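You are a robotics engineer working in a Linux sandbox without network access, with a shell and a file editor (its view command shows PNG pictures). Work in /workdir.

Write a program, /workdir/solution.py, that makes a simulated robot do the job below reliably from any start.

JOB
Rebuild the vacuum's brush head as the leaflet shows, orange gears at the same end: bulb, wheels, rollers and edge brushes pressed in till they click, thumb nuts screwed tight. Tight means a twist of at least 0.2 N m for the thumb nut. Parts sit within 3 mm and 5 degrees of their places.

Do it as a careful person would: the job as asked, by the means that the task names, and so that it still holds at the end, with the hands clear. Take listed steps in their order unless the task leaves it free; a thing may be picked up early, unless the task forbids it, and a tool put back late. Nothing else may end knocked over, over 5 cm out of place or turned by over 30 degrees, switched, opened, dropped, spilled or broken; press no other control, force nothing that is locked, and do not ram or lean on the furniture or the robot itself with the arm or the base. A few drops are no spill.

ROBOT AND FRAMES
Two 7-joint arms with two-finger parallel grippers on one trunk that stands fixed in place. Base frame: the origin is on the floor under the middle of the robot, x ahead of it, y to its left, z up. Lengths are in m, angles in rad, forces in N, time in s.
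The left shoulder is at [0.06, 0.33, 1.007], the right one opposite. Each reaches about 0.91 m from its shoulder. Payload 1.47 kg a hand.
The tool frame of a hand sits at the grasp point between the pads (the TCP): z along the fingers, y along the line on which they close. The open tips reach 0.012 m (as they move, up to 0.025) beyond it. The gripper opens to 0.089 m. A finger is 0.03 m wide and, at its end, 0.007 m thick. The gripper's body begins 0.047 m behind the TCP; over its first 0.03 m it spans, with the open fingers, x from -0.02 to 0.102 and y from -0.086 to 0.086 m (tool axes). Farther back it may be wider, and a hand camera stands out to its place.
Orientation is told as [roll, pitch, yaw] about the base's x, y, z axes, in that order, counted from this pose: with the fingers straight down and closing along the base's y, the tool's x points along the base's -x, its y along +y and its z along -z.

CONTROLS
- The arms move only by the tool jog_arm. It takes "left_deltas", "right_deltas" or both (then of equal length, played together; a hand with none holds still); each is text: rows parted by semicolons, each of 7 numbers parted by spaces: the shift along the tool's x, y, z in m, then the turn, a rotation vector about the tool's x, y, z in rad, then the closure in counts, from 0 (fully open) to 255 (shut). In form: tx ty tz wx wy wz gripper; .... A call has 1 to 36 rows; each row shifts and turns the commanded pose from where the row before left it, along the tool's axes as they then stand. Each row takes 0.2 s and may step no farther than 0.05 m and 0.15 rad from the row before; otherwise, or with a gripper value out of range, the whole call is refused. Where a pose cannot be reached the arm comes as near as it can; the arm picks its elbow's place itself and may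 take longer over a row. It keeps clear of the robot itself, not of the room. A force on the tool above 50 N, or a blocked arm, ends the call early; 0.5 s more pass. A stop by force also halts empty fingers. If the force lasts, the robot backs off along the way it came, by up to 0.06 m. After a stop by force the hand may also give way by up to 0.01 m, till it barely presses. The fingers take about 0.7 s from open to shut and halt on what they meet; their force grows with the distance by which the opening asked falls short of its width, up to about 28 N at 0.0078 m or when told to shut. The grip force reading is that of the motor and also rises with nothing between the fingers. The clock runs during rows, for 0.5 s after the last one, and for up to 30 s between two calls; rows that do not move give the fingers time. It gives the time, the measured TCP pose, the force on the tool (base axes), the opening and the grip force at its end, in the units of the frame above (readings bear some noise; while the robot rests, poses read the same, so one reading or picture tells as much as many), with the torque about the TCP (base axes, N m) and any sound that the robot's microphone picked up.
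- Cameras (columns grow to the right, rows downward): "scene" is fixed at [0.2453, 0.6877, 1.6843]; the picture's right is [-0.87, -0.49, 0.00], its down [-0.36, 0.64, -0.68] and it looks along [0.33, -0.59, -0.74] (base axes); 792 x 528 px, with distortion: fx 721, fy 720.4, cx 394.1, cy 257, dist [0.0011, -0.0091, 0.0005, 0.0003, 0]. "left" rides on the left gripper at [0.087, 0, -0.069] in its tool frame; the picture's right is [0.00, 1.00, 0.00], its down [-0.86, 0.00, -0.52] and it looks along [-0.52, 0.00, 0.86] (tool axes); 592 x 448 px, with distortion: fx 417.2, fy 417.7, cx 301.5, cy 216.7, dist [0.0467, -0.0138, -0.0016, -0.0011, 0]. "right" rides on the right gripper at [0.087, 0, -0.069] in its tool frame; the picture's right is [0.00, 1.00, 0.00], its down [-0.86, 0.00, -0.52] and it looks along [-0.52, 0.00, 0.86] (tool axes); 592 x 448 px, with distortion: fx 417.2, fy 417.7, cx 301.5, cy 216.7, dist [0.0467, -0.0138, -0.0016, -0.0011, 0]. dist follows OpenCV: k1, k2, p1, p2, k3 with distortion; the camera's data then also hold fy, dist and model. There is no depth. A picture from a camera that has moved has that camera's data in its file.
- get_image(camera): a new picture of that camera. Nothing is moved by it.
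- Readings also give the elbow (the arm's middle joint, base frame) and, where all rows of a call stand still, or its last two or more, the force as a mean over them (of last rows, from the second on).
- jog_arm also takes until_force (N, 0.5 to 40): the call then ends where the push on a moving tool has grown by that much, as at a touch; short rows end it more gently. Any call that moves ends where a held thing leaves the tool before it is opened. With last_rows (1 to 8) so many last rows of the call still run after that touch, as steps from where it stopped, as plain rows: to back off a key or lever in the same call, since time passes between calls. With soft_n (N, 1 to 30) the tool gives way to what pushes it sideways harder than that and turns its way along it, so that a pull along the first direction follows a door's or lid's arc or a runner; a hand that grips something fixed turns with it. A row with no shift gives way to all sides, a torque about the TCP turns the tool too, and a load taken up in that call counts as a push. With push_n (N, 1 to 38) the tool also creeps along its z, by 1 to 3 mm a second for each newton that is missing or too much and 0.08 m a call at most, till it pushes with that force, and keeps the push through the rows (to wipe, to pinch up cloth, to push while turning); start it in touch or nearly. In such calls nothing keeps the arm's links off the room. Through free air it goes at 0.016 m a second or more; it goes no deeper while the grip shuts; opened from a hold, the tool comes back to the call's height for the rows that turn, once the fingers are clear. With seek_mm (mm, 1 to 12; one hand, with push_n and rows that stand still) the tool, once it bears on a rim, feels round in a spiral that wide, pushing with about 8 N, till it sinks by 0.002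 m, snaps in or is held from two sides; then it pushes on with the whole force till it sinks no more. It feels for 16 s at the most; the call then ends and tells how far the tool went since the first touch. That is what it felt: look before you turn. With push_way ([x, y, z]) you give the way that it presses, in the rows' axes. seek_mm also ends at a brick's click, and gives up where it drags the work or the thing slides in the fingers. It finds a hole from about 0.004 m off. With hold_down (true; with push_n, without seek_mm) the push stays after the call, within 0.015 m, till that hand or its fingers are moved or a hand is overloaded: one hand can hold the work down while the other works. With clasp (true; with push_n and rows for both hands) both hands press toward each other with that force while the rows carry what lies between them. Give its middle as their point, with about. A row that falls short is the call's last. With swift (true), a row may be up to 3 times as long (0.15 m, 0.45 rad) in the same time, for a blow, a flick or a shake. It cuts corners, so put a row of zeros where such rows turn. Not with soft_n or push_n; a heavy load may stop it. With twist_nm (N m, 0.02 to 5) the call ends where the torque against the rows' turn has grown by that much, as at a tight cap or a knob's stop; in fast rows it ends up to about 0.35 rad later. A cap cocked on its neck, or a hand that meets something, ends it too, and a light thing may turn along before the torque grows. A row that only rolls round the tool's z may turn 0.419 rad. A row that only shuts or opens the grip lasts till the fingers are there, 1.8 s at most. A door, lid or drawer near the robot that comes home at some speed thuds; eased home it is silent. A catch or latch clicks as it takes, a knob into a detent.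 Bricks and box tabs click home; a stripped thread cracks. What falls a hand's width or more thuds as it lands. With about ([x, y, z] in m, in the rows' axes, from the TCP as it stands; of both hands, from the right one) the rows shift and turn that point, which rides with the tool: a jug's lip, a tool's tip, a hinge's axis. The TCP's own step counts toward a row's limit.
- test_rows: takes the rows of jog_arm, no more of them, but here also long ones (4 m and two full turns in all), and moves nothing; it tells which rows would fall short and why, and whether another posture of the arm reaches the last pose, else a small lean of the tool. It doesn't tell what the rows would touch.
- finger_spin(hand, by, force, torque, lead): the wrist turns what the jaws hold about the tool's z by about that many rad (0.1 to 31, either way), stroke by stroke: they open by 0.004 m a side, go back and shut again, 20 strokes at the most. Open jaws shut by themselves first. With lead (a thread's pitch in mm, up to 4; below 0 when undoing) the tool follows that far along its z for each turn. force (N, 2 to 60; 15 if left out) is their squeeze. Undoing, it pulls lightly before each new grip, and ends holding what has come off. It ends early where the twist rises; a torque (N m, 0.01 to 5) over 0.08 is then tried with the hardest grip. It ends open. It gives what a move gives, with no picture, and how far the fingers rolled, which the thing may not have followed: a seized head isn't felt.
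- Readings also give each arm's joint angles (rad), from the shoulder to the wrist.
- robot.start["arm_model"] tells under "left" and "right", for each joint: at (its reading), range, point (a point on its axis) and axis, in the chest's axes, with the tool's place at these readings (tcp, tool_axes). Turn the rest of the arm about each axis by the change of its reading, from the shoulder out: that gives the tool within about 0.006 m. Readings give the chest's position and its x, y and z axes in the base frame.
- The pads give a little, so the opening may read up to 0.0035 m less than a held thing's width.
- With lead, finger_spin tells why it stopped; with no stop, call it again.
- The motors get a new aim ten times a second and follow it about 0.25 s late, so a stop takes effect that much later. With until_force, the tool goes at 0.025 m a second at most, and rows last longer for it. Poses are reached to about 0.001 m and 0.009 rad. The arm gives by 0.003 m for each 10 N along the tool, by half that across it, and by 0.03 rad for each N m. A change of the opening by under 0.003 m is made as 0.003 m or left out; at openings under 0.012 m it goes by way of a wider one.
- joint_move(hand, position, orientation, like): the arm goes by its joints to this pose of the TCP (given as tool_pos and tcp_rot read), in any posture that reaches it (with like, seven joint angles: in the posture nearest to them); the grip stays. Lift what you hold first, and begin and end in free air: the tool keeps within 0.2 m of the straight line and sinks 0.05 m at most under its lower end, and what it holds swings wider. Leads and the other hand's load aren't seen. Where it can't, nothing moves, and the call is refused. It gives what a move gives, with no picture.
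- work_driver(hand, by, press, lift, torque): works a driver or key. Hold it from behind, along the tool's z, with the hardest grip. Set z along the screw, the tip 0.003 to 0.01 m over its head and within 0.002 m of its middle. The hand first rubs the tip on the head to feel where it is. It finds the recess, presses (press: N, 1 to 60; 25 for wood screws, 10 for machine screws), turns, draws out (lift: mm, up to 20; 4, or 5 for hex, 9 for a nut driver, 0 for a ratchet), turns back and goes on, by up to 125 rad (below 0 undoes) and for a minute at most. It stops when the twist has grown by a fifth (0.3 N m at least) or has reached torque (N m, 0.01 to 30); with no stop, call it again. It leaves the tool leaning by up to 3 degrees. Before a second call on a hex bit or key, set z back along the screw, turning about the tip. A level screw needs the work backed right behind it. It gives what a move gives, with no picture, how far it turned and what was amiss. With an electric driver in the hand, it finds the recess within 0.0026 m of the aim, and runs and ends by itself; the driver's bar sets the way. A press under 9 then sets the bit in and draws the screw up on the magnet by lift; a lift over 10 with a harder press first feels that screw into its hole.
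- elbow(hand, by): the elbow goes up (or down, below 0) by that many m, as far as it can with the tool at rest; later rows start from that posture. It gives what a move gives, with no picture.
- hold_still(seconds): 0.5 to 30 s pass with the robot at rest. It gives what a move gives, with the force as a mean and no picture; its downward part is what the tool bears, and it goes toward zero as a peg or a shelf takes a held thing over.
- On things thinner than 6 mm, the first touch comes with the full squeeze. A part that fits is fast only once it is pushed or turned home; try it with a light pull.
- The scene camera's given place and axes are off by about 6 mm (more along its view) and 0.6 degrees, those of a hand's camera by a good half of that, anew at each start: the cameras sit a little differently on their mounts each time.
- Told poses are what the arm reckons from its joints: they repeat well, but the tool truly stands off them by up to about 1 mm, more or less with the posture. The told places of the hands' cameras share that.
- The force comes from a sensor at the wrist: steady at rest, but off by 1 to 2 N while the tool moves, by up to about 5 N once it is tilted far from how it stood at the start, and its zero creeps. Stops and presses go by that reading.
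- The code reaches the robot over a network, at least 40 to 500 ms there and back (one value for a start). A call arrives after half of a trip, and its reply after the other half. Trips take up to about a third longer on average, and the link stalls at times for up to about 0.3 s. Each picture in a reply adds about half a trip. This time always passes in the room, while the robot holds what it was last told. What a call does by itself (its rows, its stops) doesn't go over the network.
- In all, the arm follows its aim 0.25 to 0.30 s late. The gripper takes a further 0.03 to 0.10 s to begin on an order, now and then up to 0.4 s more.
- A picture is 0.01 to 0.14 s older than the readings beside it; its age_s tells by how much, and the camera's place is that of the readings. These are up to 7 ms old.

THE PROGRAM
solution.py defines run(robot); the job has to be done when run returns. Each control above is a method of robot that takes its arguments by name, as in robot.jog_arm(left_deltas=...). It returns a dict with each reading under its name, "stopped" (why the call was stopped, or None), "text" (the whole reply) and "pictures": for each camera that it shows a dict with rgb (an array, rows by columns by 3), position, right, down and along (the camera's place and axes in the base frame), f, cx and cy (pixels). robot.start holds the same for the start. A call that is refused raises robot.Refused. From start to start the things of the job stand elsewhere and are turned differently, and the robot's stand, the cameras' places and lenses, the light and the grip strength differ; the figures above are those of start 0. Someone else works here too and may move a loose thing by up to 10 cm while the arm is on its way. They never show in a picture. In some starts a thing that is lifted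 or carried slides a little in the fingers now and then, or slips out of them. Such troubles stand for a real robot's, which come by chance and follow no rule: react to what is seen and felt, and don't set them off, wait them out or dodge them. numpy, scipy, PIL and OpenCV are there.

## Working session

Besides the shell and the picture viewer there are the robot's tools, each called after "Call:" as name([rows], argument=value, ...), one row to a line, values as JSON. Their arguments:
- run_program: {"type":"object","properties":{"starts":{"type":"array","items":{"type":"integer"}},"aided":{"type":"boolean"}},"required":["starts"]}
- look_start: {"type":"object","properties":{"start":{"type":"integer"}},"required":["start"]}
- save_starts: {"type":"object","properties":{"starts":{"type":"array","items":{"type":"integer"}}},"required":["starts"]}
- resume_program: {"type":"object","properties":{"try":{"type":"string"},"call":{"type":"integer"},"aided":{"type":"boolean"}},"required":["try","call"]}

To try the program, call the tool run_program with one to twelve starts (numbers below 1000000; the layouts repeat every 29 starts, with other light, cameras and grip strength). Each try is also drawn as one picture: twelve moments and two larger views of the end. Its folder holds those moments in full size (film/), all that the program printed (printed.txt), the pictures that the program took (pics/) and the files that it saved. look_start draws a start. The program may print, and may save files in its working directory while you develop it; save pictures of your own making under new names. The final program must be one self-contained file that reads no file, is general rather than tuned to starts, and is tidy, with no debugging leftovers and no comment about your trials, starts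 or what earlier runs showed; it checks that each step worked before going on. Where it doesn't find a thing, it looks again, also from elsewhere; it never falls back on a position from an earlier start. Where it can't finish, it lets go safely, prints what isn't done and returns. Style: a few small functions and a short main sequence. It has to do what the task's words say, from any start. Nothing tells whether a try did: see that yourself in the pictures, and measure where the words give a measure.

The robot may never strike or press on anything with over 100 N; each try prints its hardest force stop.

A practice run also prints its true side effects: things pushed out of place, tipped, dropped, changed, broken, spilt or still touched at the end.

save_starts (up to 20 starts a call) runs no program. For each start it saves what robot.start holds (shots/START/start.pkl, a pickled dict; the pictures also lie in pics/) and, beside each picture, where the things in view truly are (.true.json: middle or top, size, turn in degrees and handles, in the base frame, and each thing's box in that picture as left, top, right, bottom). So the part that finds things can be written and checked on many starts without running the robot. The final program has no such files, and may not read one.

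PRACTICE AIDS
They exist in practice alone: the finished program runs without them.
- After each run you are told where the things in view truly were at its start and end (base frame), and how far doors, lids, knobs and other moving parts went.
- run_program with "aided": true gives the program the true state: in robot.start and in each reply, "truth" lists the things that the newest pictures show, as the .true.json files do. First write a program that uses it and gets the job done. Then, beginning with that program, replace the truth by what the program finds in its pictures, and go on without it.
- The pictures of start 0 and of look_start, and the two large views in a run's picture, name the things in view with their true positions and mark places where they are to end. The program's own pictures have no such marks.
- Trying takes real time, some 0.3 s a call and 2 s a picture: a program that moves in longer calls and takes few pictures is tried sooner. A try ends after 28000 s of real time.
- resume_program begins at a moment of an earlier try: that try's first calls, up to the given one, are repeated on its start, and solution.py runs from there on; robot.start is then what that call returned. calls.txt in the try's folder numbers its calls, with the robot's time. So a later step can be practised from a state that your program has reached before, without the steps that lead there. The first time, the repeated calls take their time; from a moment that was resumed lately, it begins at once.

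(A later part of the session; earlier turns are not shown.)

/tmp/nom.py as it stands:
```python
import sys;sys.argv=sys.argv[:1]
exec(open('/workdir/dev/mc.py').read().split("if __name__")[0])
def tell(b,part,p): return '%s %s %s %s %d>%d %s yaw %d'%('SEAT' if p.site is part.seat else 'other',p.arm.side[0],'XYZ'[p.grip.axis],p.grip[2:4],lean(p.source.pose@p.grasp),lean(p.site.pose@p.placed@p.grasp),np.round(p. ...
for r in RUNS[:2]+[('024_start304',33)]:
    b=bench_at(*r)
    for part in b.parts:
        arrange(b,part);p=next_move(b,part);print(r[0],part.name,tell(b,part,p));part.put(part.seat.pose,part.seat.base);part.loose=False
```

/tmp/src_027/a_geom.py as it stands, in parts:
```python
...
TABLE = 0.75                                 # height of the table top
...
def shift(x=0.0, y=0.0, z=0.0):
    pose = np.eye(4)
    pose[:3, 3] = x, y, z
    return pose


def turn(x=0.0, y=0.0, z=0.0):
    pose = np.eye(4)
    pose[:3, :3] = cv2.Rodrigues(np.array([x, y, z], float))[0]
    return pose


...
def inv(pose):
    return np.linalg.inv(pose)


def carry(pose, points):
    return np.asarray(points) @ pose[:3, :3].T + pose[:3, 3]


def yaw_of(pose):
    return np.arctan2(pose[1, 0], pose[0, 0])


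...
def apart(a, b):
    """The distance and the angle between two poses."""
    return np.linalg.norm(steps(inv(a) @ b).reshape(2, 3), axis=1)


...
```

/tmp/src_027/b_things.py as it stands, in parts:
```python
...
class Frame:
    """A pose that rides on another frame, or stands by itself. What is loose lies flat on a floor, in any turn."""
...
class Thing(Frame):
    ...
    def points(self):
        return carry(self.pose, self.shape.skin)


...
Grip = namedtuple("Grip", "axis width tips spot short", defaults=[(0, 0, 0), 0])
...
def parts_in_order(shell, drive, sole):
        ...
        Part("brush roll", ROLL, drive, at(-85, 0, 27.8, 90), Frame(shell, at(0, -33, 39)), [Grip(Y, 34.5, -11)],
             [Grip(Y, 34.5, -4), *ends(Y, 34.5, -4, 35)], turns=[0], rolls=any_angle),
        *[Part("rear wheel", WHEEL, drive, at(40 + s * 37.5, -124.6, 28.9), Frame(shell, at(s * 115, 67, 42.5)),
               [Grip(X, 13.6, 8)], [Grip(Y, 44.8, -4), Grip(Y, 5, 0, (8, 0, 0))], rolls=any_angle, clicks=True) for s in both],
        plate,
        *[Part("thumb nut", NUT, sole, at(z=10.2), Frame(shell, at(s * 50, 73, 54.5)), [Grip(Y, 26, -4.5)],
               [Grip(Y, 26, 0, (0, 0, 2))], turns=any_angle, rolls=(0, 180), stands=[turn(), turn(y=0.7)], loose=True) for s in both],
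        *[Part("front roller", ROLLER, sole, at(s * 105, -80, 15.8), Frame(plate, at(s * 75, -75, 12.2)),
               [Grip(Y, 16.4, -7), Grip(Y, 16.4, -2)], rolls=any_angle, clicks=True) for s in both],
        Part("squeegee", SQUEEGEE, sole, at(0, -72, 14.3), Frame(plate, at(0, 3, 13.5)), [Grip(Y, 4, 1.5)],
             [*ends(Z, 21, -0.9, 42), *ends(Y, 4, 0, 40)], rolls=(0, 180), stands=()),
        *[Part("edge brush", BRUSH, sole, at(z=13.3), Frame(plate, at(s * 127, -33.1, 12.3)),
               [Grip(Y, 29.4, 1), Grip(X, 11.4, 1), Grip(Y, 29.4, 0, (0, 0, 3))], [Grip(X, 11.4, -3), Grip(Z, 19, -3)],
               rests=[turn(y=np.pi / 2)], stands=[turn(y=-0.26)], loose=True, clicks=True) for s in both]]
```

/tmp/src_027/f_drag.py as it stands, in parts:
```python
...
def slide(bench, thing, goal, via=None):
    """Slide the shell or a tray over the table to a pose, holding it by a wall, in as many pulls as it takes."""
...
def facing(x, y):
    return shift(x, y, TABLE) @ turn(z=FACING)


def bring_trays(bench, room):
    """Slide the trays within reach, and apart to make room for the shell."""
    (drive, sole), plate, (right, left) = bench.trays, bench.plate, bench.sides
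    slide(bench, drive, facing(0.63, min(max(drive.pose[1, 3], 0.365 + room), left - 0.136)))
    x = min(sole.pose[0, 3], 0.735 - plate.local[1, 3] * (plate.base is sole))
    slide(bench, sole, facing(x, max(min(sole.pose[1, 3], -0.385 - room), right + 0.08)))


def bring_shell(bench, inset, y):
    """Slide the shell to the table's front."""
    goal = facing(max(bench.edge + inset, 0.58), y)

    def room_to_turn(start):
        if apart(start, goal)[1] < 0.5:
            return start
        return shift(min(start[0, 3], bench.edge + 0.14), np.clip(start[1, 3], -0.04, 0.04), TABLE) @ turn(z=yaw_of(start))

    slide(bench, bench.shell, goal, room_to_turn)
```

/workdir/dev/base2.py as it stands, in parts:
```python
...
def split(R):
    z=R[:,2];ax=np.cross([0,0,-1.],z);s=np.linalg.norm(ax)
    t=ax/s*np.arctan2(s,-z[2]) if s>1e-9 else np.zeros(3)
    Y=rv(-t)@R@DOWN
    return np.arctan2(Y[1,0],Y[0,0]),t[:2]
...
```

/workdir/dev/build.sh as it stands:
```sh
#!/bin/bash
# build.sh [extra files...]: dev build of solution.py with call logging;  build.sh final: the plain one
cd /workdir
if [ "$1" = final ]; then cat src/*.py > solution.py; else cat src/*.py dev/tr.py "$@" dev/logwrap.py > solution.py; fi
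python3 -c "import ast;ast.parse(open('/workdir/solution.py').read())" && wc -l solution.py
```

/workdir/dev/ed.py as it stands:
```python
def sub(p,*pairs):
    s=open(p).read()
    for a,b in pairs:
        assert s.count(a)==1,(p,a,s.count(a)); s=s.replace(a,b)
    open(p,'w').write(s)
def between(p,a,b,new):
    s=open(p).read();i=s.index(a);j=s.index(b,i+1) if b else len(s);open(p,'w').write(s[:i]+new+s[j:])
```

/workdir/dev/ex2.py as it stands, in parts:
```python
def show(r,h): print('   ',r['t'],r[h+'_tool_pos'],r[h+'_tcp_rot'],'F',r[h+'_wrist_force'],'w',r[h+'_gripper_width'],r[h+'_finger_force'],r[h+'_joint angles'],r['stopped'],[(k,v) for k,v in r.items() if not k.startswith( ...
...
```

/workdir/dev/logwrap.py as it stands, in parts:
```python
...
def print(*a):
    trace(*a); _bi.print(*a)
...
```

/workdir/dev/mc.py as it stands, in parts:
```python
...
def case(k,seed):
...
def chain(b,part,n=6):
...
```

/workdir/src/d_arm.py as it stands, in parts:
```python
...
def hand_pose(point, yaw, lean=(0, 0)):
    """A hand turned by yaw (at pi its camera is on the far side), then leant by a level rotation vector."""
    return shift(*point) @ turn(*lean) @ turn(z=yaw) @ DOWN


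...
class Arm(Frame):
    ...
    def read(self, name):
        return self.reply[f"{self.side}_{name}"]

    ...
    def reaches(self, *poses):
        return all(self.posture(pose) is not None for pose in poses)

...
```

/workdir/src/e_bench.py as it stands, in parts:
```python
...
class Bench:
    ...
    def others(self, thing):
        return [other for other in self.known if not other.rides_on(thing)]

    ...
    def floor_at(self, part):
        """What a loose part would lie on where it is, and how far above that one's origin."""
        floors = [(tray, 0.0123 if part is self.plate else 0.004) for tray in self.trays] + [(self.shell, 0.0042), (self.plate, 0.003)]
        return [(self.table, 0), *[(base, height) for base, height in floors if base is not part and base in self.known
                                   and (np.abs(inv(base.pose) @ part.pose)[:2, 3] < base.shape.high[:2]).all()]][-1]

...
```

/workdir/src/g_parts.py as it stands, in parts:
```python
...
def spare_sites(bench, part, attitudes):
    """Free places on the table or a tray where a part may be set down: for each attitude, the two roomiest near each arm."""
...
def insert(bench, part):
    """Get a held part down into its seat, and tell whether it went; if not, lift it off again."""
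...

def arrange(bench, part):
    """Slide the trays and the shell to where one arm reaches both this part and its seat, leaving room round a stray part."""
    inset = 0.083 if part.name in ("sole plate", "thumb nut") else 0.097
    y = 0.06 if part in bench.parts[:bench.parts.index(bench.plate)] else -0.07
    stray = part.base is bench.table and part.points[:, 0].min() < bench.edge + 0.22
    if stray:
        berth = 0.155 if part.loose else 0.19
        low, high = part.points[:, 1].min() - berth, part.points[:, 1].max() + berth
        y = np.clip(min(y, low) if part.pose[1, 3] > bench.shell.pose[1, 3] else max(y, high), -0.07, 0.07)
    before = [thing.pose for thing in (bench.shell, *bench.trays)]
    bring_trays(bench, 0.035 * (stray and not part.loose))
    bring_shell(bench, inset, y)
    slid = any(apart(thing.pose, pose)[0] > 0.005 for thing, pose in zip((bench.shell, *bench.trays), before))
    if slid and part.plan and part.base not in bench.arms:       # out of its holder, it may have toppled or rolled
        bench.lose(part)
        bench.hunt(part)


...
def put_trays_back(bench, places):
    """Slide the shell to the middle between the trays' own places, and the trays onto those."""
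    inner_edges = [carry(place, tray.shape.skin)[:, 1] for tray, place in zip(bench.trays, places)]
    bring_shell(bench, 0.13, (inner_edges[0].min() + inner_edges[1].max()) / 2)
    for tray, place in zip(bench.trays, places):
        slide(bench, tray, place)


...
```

```bash
cd /workdir; export OMP_NUM_THREADS=1; python3 - <<'E'
import sys;sys.path.insert(0,'dev')
from ed import *
between('src/g_parts.py','def spare_sites','def relay','''def spare_sites(bench, part, attitudes):
    """Free places on the table or a tray where a part may be set down.

    For each attitude, they are the two roomiest near each arm and near both; first those from which one arm gets to the seat.
    """
    cell, (right, left), sites = 0.005, bench.sides, []
    grid = np.mgrid[bench.edge + 0.015:0.86:cell, right + 0.03:left - 0.03:cell].transpose(1, 2, 0)
    clutter = np.vstack([other.points[:, :2] for other in bench.others(part)] + [grid[0], grid[:, 0], grid[:, -1]])
    room = KDTree(clutter).query(grid)[0].clip(0, 0.045)

    def stretch(points):
        return np.array([np.linalg.norm(points - arm.shoulder[:2], axis=-1) for arm in bench.arms])

    def order(site):
        handy = np.maximum(stretch(site.pose[:2, 3]), stretch(part.seat.pose[:2, 3])).min() < 0.7
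        return not handy, round(apart(site.pose, part.pose)[0], 1)

    for attitude in attitudes:
        skin = carry(attitude, part.shape.skin)
        least = np.min([np.roll(room, -cells, (0, 1)) for cells in np.unique(np.rint(skin[:, :2] / cell).astype(int), axis=0)], axis=0)
        for far in *stretch(grid), stretch(grid).max(0):
            free, spots = (least > 0.008) & (far < 0.685), []
            for spot in grid[free][np.argsort((0.05 * far - least)[free])]:
                if len(spots) < 2 and all(np.linalg.norm(spot - other) > 0.08 for other in spots):
                    floor, height = bench.floor_at(Frame(local=shift(*spot, TABLE)))
                    if floor not in (bench.shell, bench.plate):
                        pose = shift(*spot, floor.pose[2, 3] + height - skin[:, 2].min()) @ attitude
                        sites.append(Frame(floor, inv(floor.pose) @ pose, loose=attitude[2, 2] > 0.9))
                        spots.append(spot)
    return sorted(sites, key=order)


''')
E
timeout 200 python3 dev/mc.py 12 9 10; cat dev/mcd.py; timeout 200 python3 dev/mcd.py 13,14 8,9 0,12 5,13 && echo ok
```

```text
DEAD 12 9 thumb  table e0.53 [774  -3] up[-1.   0.2  0. ] | LAY[0.61 0.15] l Y(-4.5,(0,0,0),0) 23>30 2s | STAND[0.61 0.15] l Y(-4.5,(0,0,0),0) 0>0 7s | STAND[0.61 0.15] l Y(-4.5,(0,0,0),0) 0>0 7s | STAND[0.61 0.15] l Y(-4.5,(0,0,0),0) 0>0 7s | STAND[0.61 0.15] l Y(-4.5,(0,0,0),0) 0>0 7s | STAND[0.61 0.15] l Y(-4.5,(0,0,0),0) 0>0 7s
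# draw a Monte-Carlo case from above, and tell why holds fail:  mcd.py k,seed ...
import sys;A=sys.argv[1:];sys.argv=sys.argv[:1]
exec(open('/workdir/dev/mc.py').read().split("if __name__")[0])
def draw(b,part,size=.3,px=420):
    im=np.full((px,px,3),255,np.uint8);c=part.pose[:2,3]
    for t in sorted(b.known,key=lambda t:t is part):
        for p in t.points:
            u=(px/2-(p[:2]-c)[::-1]/size*px).astype(int);h=int(np.clip((p[2]-TABLE)/.06,0,1)*255)
            cv2.circle(im,tuple(u.tolist()),1,(0,0,255) if t is part else (255-h,200-h*3//4,0),-1)
    y=int(px/2-(b.edge-c[0])/size*px);cv2.line(im,(0,y),(px,y),(0,0,0));return im
ims=[]
for a in A:
    k,seed=map(int,a.split(','));b,part=case(k,seed);arrange(b,part);print(a,part.name,where(b,part),np.round(part.pose[:3,3],3))
    ims.append(draw(b,part));cv2.putText(ims[-1],a,(5,20),0,.6,(0,0,0));src=Frame(part.base,part.local)
    for g in part.grips+part.odd_grips:
        res=[]
        for tilt,flip in itertools.product(ANY_TILT,(0,180)):
            for aw,hand,same in hands_at(part,src,hold_of(g,flip,tilt))[:3]:
                res.append((b.clearance(raised(hand,.002),g.width*MM+.005,[Body(part.shape,part.pose),*b.others(part)]),lean(hand),any(x.reaches(hand) for x in b.arms)))
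        print('   ',tuple(g),[(round(r[0]*1e3,1),r[1],r[2]) for r in sorted(res)[::-1][:3]])
while len(ims)%3: ims.append(ims[0]*0)
cv2.imwrite('/workdir/view/a.png',np.vstack([np.hstack(ims[i:i+3]) for i in range(0,len(ims),3)]))
13,14 front roller sole plate e0.48 [ 78 -74] up[-0.  -0.2  1. ] [ 0.51 -0.15  0.81]Traceback (most recent call last):
  File "/workdir/dev/mcd.py", line 15, in <module>
    for g in part.grips+part.odd_grips:
                        ^^^^^^^^^^^^^^
AttributeError: 'Part' object has no attribute 'odd_grips'. Did you mean: 'all_grips'?
```

```bash
cd /workdir; export OMP_NUM_THREADS=1; sed -i 's/part.grips+part.odd_grips/part.all_grips/' dev/mcd.py; timeout 400 python3 dev/mcd.py 13,14 8,9 0,12 5,13 12,9 14,9 && echo ok
```

```text
13,14 front roller sole plate e0.48 [ 78 -74] up[-0.  -0.2  1. ] [ 0.51 -0.15  0.81]
    (1, 16.4, -7, (0, 0, 0), 0) [(np.float64(-0.1), 41, True), (np.float64(-0.1), 41, True), (np.float64(-0.1), 41, True)]
    (1, 16.4, -2, (0, 0, 0), 0) [(np.float64(-2.5), 10, True), (np.float64(-2.5), 10, True), (np.float64(-2.5), 10, True)]
    (1, 16.4, -7, (0, 0, 0), 4) [(np.float64(-2.6), 10, True), (np.float64(-2.6), 10, True), (np.float64(-2.6), 10, True)]
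    (1, 16.4, -2, (0, 0, 0), 4) [(np.float64(-1.7), 60, True), (np.float64(-1.7), 60, True), (np.float64(-1.7), 60, True)]
    (1, 16.4, -7, (0, 0, 0), 8) [(np.float64(-1.9), 10, True), (np.float64(-1.9), 10, True), (np.float64(-1.9), 10, True)]
    (1, 16.4, -2, (0, 0, 0), 8) [(np.float64(0.4), 10, True), (np.float64(0.4), 10, True), (np.float64(0.4), 10, True)]
8,9 rear wheel shell e0.53 [-64 -11] up[1.  0.  0.3] [0.62 0.12 0.77]
    (0, 13.6, 8, (0, 0, 0), 0) []
    (1, 44.8, -4, (0, 0, 0), 0) [(np.float64(-0.0), 24, True), (np.float64(-0.0), 24, True), (np.float64(-0.0), 24, True)]
    (1, 5, 0, (8, 0, 0), 0) [(np.float64(-0.2), 44, False), (np.float64(-0.2), 44, False), (np.float64(-0.2), 44, True)]
    (0, 13.6, 8, (0, 0, 0), 4) []
    (1, 44.8, -4, (0, 0, 0), 4) [(np.float64(-1.1), 24, True), (np.float64(-1.1), 24, True), (np.float64(-1.1), 24, True)]
    (1, 5, 0, (8, 0, 0), 4) [(np.float64(-0.5), 63, False), (np.float64(-0.5), 63, False), (np.float64(-1.0), 15, True)]
    (0, 13.6, 8, (0, 0, 0), 8) []
    (1, 44.8, -4, (0, 0, 0), 8) [(np.float64(-1.3), 33, True), (np.float64(-1.3), 33, True), (np.float64(-1.3), 33, True)]
    (1, 5, 0, (8, 0, 0), 8) [(np.float64(-0.5), 24, True), (np.float64(-0.5), 24, True), (np.float64(-0.5), 24, True)]
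0,12 circuit board shell e0.48 [-111   15] up[ 0. -1. -0.] [0.59 0.17 0.76]
    (1, 6, -5, (0, 0, 0), 0) []
    (0, 60, -1.5, (0, 0, -8), 0) [(np.float64(-1.0), 40, True), (np.float64(-1.0), 40, True), (np.float64(-2.9), 50, True)]
    (2, 37.4, -1.5, (29, 0, 0), 0) [(np.float64(-1.6), 40, False), (np.float64(-1.6), 40, True), (np.float64(-2.1), 0, True)]
    (2, 37.4, -1.5, (-29, 0, 0), 0) [(np.float64(-1.6), 40, False), (np.float64(-1.6), 40, True), (np.float64(-2.1), 0, True)]
    (1, 6, -5, (0, 0, 0), 4) []
    (0, 60, -1.5, (0, 0, -8), 4) [(np.float64(-0.3), 50, True), (np.float64(-0.3), 50, True), (np.float64(-2.2), 30, True)]
    (2, 37.4, -1.5, (29, 0, 0), 4) [(np.float64(-0.2), 40, False), (np.float64(-0.2), 40, True), (np.float64(-0.8), 50, False)]
    (2, 37.4, -1.5, (-29, 0, 0), 4) [(np.float64(-0.2), 40, True), (np.float64(-0.2), 40, True), (np.float64(-0.8), 50, False)]
    (1, 6, -5, (0, 0, 0), 8) []
    (0, 60, -1.5, (0, 0, -8), 8) [(np.float64(-0.4), 60, True), (np.float64(-0.4), 60, True), (np.float64(-1.3), 30, True)]
    (2, 37.4, -1.5, (29, 0, 0), 8) [(np.float64(-0.8), 60, False), (np.float64(-0.8), 60, True), (np.float64(-6.3), 30, True)]
    (2, 37.4, -1.5, (-29, 0, 0), 8) [(np.float64(-0.8), 60, False), (np.float64(-0.8), 60, True), (np.float64(-5.7), 10, True)]
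5,13 motor table e0.53 [816 348] up[-0.  -0.2  1. ] [0.82 0.35 0.77]
    (1, 36.2, -6.5, (0, 0, 0), 0) [(np.float64(2.0), 11, False), (np.float64(2.0), 11, False), (np.float64(2.0), 11, False)]
    (1, 36.2, -4, (18, 0, 0), 0) [(np.float64(2.0), 11, False), (np.float64(2.0), 11, False), (np.float64(2.0), 11, False)]
    (1, 36.2, -4, (-18, 0, 0), 0) [(np.float64(2.0), 32, False), (np.float64(2.0), 32, False), (np.float64(2.0), 32, False)]
    (1, 36.2, -6.5, (0, 0, 0), 4) [(np.float64(2.1), 9, True), (np.float64(2.1), 9, True), (np.float64(2.1), 9, True)]
    (1, 36.2, -4, (18, 0, 0), 4) [(np.float64(2.2), 9, True), (np.float64(2.2), 9, True), (np.float64(2.2), 9, True)]
    (1, 36.2, -4, (-18, 0, 0), 4) [(np.float64(2.1), 14, True), (np.float64(2.1), 14, True), (np.float64(2.1), 14, True)]
    (1, 36.2, -6.5, (0, 0, 0), 8) [(np.float64(2.4), 9, True), (np.float64(2.4), 9, True), (np.float64(2.4), 9, True)]
    (1, 36.2, -4, (18, 0, 0), 8) [(np.float64(3.0), 9, True), (np.float64(3.0), 9, True), (np.float64(3.0), 9, True)]
    (1, 36.2, -4, (-18, 0, 0), 8) [(np.float64(2.8), 9, True), (np.float64(2.8), 9, True), (np.float64(2.8), 9, True)]
12,9 thumb nut table e0.53 [774  -3] up[-1.   0.2  0. ] [ 0.77 -0.    0.76]
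    (1, 26, -4.5, (0, 0, 0), 0) [(np.float64(2.2), 22, False), (np.float64(2.2), 14, False), (np.float64(2.2), 14, False)]
    (1, 26, 0, (0, 0, 2), 0) [(np.float64(2.3), 9, False), (np.float64(2.3), 9, False), (np.float64(2.3), 9, False)]
    (1, 26, -4.5, (0, 0, 0), 4) [(np.float64(2.3), 9, False), (np.float64(2.3), 9, False), (np.float64(2.3), 9, False)]
    (1, 26, 0, (0, 0, 2), 4) [(np.float64(3.4), 9, False), (np.float64(3.4), 9, False), (np.float64(3.4), 9, False)]
    (1, 26, -4.5, (0, 0, 0), 8) [(np.float64(3.2), 9, False), (np.float64(3.2), 9, False), (np.float64(3.2), 9, False)]
    (1, 26, 0, (0, 0, 2), 8) [(np.float64(5.3), 9, False), (np.float64(5.3), 9, False), (np.float64(5.3), 9, False)]
14,9 front roller sole plate e0.53 [-73 -80] up[-0.   0.1  1. ] [0.55 0.   0.81]
    (1, 16.4, -7, (0, 0, 0), 0) [(np.float64(-0.2), 40, True), (np.float64(-0.2), 50, True), (np.float64(-0.2), 50, True)]
    (1, 16.4, -2, (0, 0, 0), 0) [(np.float64(-0.2), 60, True), (np.float64(-0.2), 60, True), (np.float64(-0.2), 60, True)]
    (1, 16.4, -7, (0, 0, 0), 4) [(np.float64(-0.2), 60, True), (np.float64(-0.2), 60, True), (np.float64(-0.2), 60, True)]
    (1, 16.4, -2, (0, 0, 0), 4) [(np.float64(-1.1), 52, True), (np.float64(-1.1), 52, True), (np.float64(-1.1), 52, True)]
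    (1, 16.4, -7, (0, 0, 0), 8) [(np.float64(-0.2), 60, True), (np.float64(-0.2), 60, True), (np.float64(-0.2), 60, True)]
    (1, 16.4, -2, (0, 0, 0), 8) [(np.float64(1.9), 3, True), (np.float64(1.9), 3, True), (np.float64(1.9), 3, True)]
ok
```

View /workdir/view/a.png

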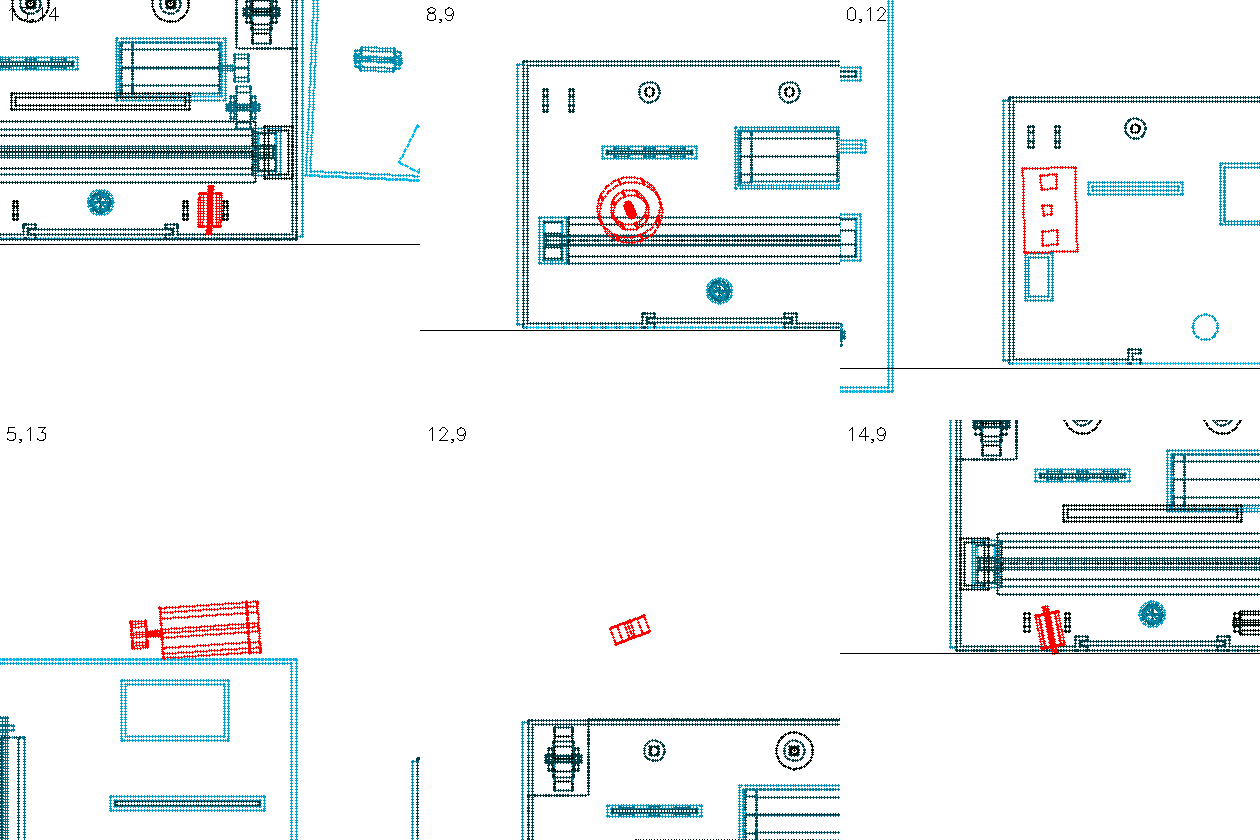

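```bash
cd /workdir; export OMP_NUM_THREADS=1; python3 - <<'E'
import sys;sys.path.insert(0,'dev')
from ed import *
sub('src/b_things.py',("[Grip(Y, 16.4, -7), Grip(Y, 16.4, -2)], rolls=any_angle","[Grip(Y, 16.4, -7), Grip(Y, 16.4, -2)], [Grip(X, 23.8, 2.8)], rolls=any_angle"))
E
cat > /tmp/t2.py <<'E'
import sys;sys.argv=sys.argv[:1]
exec(open('/workdir/dev/mc.py').read().split("if __name__")[0])
b,part=case(12,9);print(chain(b,part,1));arrange(b,part)
print('shell',show(b.shell.pose),'seat',show(part.seat.pose),'part',show(part.pose),[show(t.pose)[:2] for t in b.trays])
print([show(s.pose)[:2] for s in spare_sites(b,part,[turn()])])
for arm in b.arms:
    print(arm.side,[arm.reaches(hand_pose(part.seat.pose[:3,3]+[0,0,.02],y),hand_pose(part.seat.pose[:3,3]+[0,0,.1],y)) for y in np.arange(8)*np.pi/4])
E
timeout 300 python3 /tmp/t2.py; timeout 200 python3 dev/mc.py 13 14 15;  timeout 200 python3 dev/mc.py 14 9 10
```

```text
(False, ['LAY[0.61 0.15] l Y(-4.5,(0,0,0),0) 23>30 2s'])
shell [614.9 -70.  750.    0.    0.  -90. ] seat [687.9 -20.  804.5   0.    0.  -90. ] part [ 606.9   145.25  756.05    0.03    0.02 -110.  ] [array([630.  , 411.79]), array([ 735., -385.])]
[array([606.9 , 145.25]), array([581.9 , 110.25]), array([606.9 , 225.25]), array([ 731.9 , -369.75]), array([ 616.9 , -344.75])]
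left [False, False, False, False, False, False, False, False]
right [True, False, True, True, True, True, True, True]
ok   13 14 front  sole plate e0.48 [ 78 -74] up[-0.  -0.2  1. ] | STAND[0.56 0.18] l X(2.8,(0,0,0),0) 10>0 5s | SEAT l Y(-7,(0,0,0),0) 0>0 0s
ok   14 9 front  sole plate e0.53 [-73 -80] up[-0.   0.1  1. ] | STAND[0.59 0.11] l X(2.8,(0,0,0),0) 3>0 5s | SEAT l Y(-2,(0,0,0),0) 0>0 0s
```

```bash
cd /workdir; export OMP_NUM_THREADS=1; python3 - <<'E'
import sys;sys.path.insert(0,'dev')
from ed import *
sub('src/g_parts.py',('''        handy = np.maximum(stretch(site.pose[:2, 3]), stretch(part.seat.pose[:2, 3])).min() < 0.7
        return not handy, round(apart(site.pose, part.pose)[0], 1)
''','''        to_seat = stretch(part.seat.pose[:2, 3])
        return stretch(site.pose[:2, 3])[to_seat <= max(to_seat.min(), 0.69)].min() > 0.69, round(apart(site.pose, part.pose)[0], 1)
'''))
E
timeout 200 python3 dev/mc.py 12 9 10; (timeout 520 python3 dev/mc.py 0,1,2,3,4 0 16 > /tmp/mc2.txt 2>&1 &); timeout 520 python3 dev/mc.py 5,6,7,8,9,15 0 16 > /tmp/mc3.txt 2>&1; grep -c ok /tmp/mc2.txt /tmp/mc3.txt; grep DEAD /tmp/mc2.txt /tmp/mc3.txt | cut -c1-330
```

```text
ok   12 9 thumb  table e0.53 [774  -3] up[-1.   0.2  0. ] | LAY[0.58 0.11] l Y(-4.5,(0,0,0),0) 23>30 2s | SEAT r Y(-4.5,(0,0,0),0) 0>0 1s
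/tmp/mc2.txt:38
/tmp/mc3.txt:56
/tmp/mc2.txt:DEAD 0 3 circui shell e0.53 [-78  59] up[ 0. -0. -1.] | TEASE[-42.  24.] 1s | TEASE[-21. -12.] 0s | TEASE[-10.   6.] 0s | TEASE[-42. -24.] 0s | TEASE[24.  0.] 0s | TEASE[12.  0.] 0s
/tmp/mc2.txt:DEAD 0 10 circui shell e0.48 [-42 -12] up[ 0. -0. -1.] | TEASE[ 6. 10.] 1s | TEASE[ 0. 24.] 1s | TEASE[ 0. 12.] 1s | TEASE[ 6. 10.] 0s | TEASE[-10.   6.] 0s | TEASE[-12.   0.] 0s
/tmp/mc2.txt:DEAD 0 12 circui shell e0.48 [-111   15] up[ 0. -1. -0.] | TEASE[10. -6.] 1s | TEASE[ 0. 12.] 1s | TEASE[  0. -12.] 1s | TEASE[ 0. 12.] 1s | TEASE[  0. -12.] 1s | TEASE[ 0. 12.] 1s
/tmp/mc2.txt:DEAD 0 15 circui shell e0.53 [-58  58] up[ 0.  -0.1 -1. ] | NOTEASE 1s | NOTEASE 0s | NOTEASE 0s | NOTEASE 0s | NOTEASE 0s | NOTEASE 0s
/tmp/mc2.txt:DEAD 2 4 idler  shell e0.48 [121  20] up[0.9 0.  0.5] | TEASE[ 6. 10.] 9s | TEASE[12.  0.] 8s | TEASE[-12.   0.] 8s | TEASE[12.  0.] 8s | TEASE[-12.   0.] 8s | TEASE[12.  0.] 8s
/tmp/mc3.txt:DEAD 5 3 motor table e0.53 [759 199] up[-0.  0.  1.] | STAND[0.71 0.18] l Y(-6.5,(0,0,0),0) 2>0 1s | STAND[0.71 0.18] l Y(-6.5,(0,0,0),0) 1>0 1s | STAND[0.71 0.18] l Y(-6.5,(0,0,0),0) 1>0 1s | STAND[0.71 0.18] l Y(-6.5,(0,0,0),0) 1>0 1s | STAND[0.71 0.18] l Y(-6.5,(0,0,0),0) 1>0 2s | STAND[0.71 0.18] l Y(-6.5,(0,0,0
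/tmp/mc3.txt:DEAD 5 13 motor table e0.53 [816 348] up[-0.  -0.2  1. ] | NOTEASE 17s | NOTEASE 16s | NOTEASE 17s | NOTEASE 17s | NOTEASE 16s | NOTEASE 18s
/tmp/mc3.txt:DEAD 8 9 rear w shell e0.53 [-64 -11] up[1.  0.  0.3] | NOTEASE 12s | NOTEASE 11s | NOTEASE 11s | NOTEASE 13s | NOTEASE 12s | NOTEASE 13s
```

```bash
cd /workdir; export OMP_NUM_THREADS=1; python3 - <<'E'
import sys;sys.path.insert(0,'dev')
from ed import *
between('src/f_drag.py','def bring_shell',None,'''def bring_shell(bench, goal):
    def room_to_turn(start):
        if apart(start, goal)[1] < 0.5:
            return start
        return shift(min(start[0, 3], bench.edge + 0.14), np.clip(start[1, 3], -0.04, 0.04), TABLE) @ turn(z=yaw_of(start))

    slide(bench, bench.shell, goal, room_to_turn)


def in_lane(bench, part, place):
    """Whether a part in that place lies on the strip of table along which the shell slides."""
    return place.base is bench.table and carry(place.pose, part.shape.skin)[:, 0].min() < bench.edge + 0.22


def station(bench, part, place):
    """Where the shell should stand, so that one arm reaches both a part's seat and its place, with room round that."""
    inset = 0.083 if part.name in ("sole plate", "thumb nut") else 0.097
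    y = 0.06 if part in bench.parts[:bench.parts.index(bench.plate)] else -0.07
    if in_lane(bench, part, place):
        span, berth = carry(place.pose, part.shape.skin)[:, 1], 0.155 if place.loose else 0.19
        y = min(y, span.min() - berth) if place.pose[1, 3] > bench.shell.pose[1, 3] else max(y, span.max() + berth)
    return facing(max(bench.edge + inset, 0.58), np.clip(y, -0.07, 0.07))
''')
between('src/g_parts.py','def arrange','    slid = any','''def arrange(bench, part):
    """Slide the trays and the shell to where they are needed for a part."""
    goal, before = station(bench, part, part), [thing.pose for thing in (bench.shell, *bench.trays)]
    bring_trays(bench, 0.035 * (in_lane(bench, part, part) and not part.loose))
    bring_shell(bench, goal)
''')
sub('src/g_parts.py',("bring_shell(bench, 0.13, (inner_edges[0].min() + inner_edges[1].max()) / 2)","bring_shell(bench, facing(bench.edge + 0.13, (inner_edges[0].min() + inner_edges[1].max()) / 2))"),
('''        to_seat = stretch(part.seat.pose[:2, 3])
        return stretch(site.pose[:2, 3])[to_seat <= max(to_seat.min(), 0.69)].min() > 0.69, round(apart(site.pose, part.pose)[0], 1)
''','''        seat = station(bench, part, site) @ inv(bench.shell.pose) @ part.seat.pose
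        longest = np.maximum(stretch(site.pose[:2, 3]), stretch(seat[:2, 3])).min()
        return max(longest, 0.68) // 0.015, round(apart(site.pose, part.pose)[0], 1)
'''),("if len(spots) < 2 and all","if len(spots) < 3 and all"),("they are the two roomiest near each arm and near both; first those from which one arm gets to the seat.","they are the three roomiest near each arm and near both; first those from which one arm gets to the seat."))
E
timeout 100 python3 dev/mc.py 12 9 10; timeout 100 python3 dev/mc.py 5 3 4; timeout 250 python3 /tmp/nom.py > /tmp/nom_new.txt; diff /tmp/nom_old.txt /tmp/nom_new.txt && echo same
```

```text
ok   12 9 thumb  table e0.53 [774  -3] up[-1.   0.2  0. ] | LAY[0.58 0.11] l Y(-4.5,(0,0,0),0) 23>30 2s | SEAT r Y(-4.5,(0,0,0),0) 0>0 1s
ok   5 3 motor table e0.53 [759 199] up[-0.  0.  1.] | STAND[0.65 0.21] l Y(-6.5,(0,0,0),0) 2>0 2s | SEAT l Y(-6.5,(0,0,0),0) 1>0 0s
same
```

```bash
cd /workdir; for r in runs/027_* runs/026_* runs/024_*; do echo $r $(grep "real" $r/trace.txt | tail -1) $(stat -c %y $r/state33.pkl 2>/dev/null| cut -c12-19) $(stat -c %y $r/trace.txt | cut -c12-19); done; df -h /workdir | tail -1; du -sh runs; cat /tmp/dry.py | head -60
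```

```text
runs/027_start407 #666 pic right real 4325 08:21:16 09:29:23
runs/027_start415 #656 pic right real 4875 09:38:33
runs/027_start417 #609 pic right real 3923 08:20:48 09:22:43
runs/027_start422 #558 pic right real 4080 08:21:23 09:25:16
runs/026_start299 #717 pic right real 6299 05:47:11 07:27:41
runs/026_start302 #1050 pic left real 6293 05:47:06 07:27:38
runs/026_start303 #606 pic left real 4134 05:46:56 06:52:33
runs/026_start309 #616 pic left real 3812 05:47:13 06:46:16
runs/024_start297 #615 pic right real 3836 04:01:27 05:01:13
runs/024_start304 #627 pic right real 4463 04:01:46 05:11:40
runs/024_start312 #488 pic left real 3162 04:01:28 04:50:38
runs/024_start315 #786 pic left real 4241 04:01:38 05:08:00
/dev/vda        252G  3.0G   79G   4% /
1.2G	runs
# dry run of install() on a kinematic stub, to catch plain errors
exec(open('/tmp/p4.py').read().split("if __name__=='__main__' and")[0])
class Stub:
    class Refused(Exception): pass
    def __init__(s,b,part,pic): s.b,s.part,s.pic=b,part,pic;s.P={a.side:a.home for a in b.arms};s.w={'left':.089,'right':.089};s.heard=''
    def reply(s,**k):
        r=dict(stopped=None,**k)
        for h,P in s.P.items():
            r.update({h+'_tool_pos':P[:3,3],h+'_tcp_rot':Rotation.from_matrix((P@DOWN)[:3,:3]).as_euler('xyz'),h+'_gripper_width':s.w[h],h+'_joint angles':[0]*7,h+'_wrist_force':[0,0,10]})
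        return r
    def jog_arm(s,**k):
        h='left' if 'left_deltas' in k else 'right';rows=k[h+'_deltas'].split(';');assert len(rows)<=36
        for row in rows:
            v=np.array(row.split(),float);assert np.linalg.norm(v[:3])<=.05 and np.linalg.norm(v[3:6])<=.15,v;s.P[h]=s.P[h]@shift(*v[:3])@turn(*v[3:6])
        s.w[h]=max(.089*(1-v[6]/255),WIDTH[0] if v[6]==255 else 0)
        print('   jog',h,len(rows),show(s.P[h])[:3]-[0,0,750],lean(s.P[h]),v[6],{a:b for a,b in k.items() if 'deltas' not in a and a!='push_way'})
        return s.reply(heard='snap' if k.get('push_n',0)>20 else '')
    def joint_move(s,hand,position,orientation,like):
        s.P[hand]=shift(*position)@turn(*Rotation.from_euler('xyz',orientation).as_rotvec())@DOWN;print('   JOINT',hand,np.round(position,3),np.round(like,2));return s.reply()
    def get_image(s,camera): print('   pic',camera);return dict(pictures={camera:s.pic})
    def finger_spin(s,**k): return {**s.reply(),'stopped':'torque asked','fingers rolled':30}
WIDTH=[0];_th=take_hold
def take_hold(part,plan): WIDTH[0]=plan.grip.width*MM;print('TAKE',tell(b,part,plan));return _th(part,plan)
Bench.follow=lambda *a:True;Bench.confirm=lambda *a,**k:True;Bench.spot=lambda *a:True
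def _hunt(s,p): print('HUNT');s.known.append(p);p.put(max(p.pose@p.alike,key=lambda q:q[2,2]-abs(q[2,1])),s.floor_at(p)[0])
Bench.hunt=_hunt
Bench.try_pose=lambda s,v,p,pose:(0.5,pose)
_ci=Bench.close_in
Bench.close_in=lambda s,v,p,pose,c:(_ci(s,v,p,pose,c),pose)[1]
for c in map(int,sys.argv[1:]):
    b,part=case(c);C=_RUNS[D[c]['run']][0];pic=list(unpack(C[D[c]['pics'][0]][2])['pictures'].values())[0];pic['rgb']=pic['rgb']*0+100
    r=Stub(b,part,pic)
    for a in b.arms: a.robot=r;a.note(r.reply());a.aim=a.pose
    print('=====',c,part.name);print('RESULT',install(b,part))
```

```bash
cd /workdir; export OMP_NUM_THREADS=1; timeout 400 python3 /tmp/dry.py 1 3 2>&1 | grep -v "jog\|pic" | tail; dev/build.sh; rm -rf /tmp/src_028; cp -r src /tmp/src_028; for r in runs/0*; do echo -n "$(basename $r) "; done
```

```text
===== 1 thumb nut
TAKE SEAT r Y(26, -4.5, (0, 0, 0), 0) lean 0>0 open 16
RESULT True
===== 3 front roller
TAKE SEAT r Y(16.4, -7, (0, 0, 0), 0) lean 47>0 open 16
RESULT True
1921 solution.py
002_start1 004_start0 005_start0 006_start0 007_start1 007_start10 007_start2 007_start3 007_start4 007_start5 007_start6 007_start7 008_start0 008_start10 008_start3 008_start5 009_start0 010_start0 010_start3 011_start3 012_start3 013_start0 013_start1 013_start2 013_start4 014_start0 015_start0 016_start0 017_start0 017_start1 017_start10 017_start3 018_start101 018_start102 018_start103 018_start104 019_start121 019_start124 019_start127 019_start137 021_start201 021_start202 021_start203 021_start204 022_start292 022_start294 022_start295 022_start296 023_start293 023_start300 023_start308 023_start323 024_start297 024_start304 024_start312 024_start315 026_start299 026_start302 026_start303 026_start309 027_start407 027_start415 027_start417 027_start422 
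```

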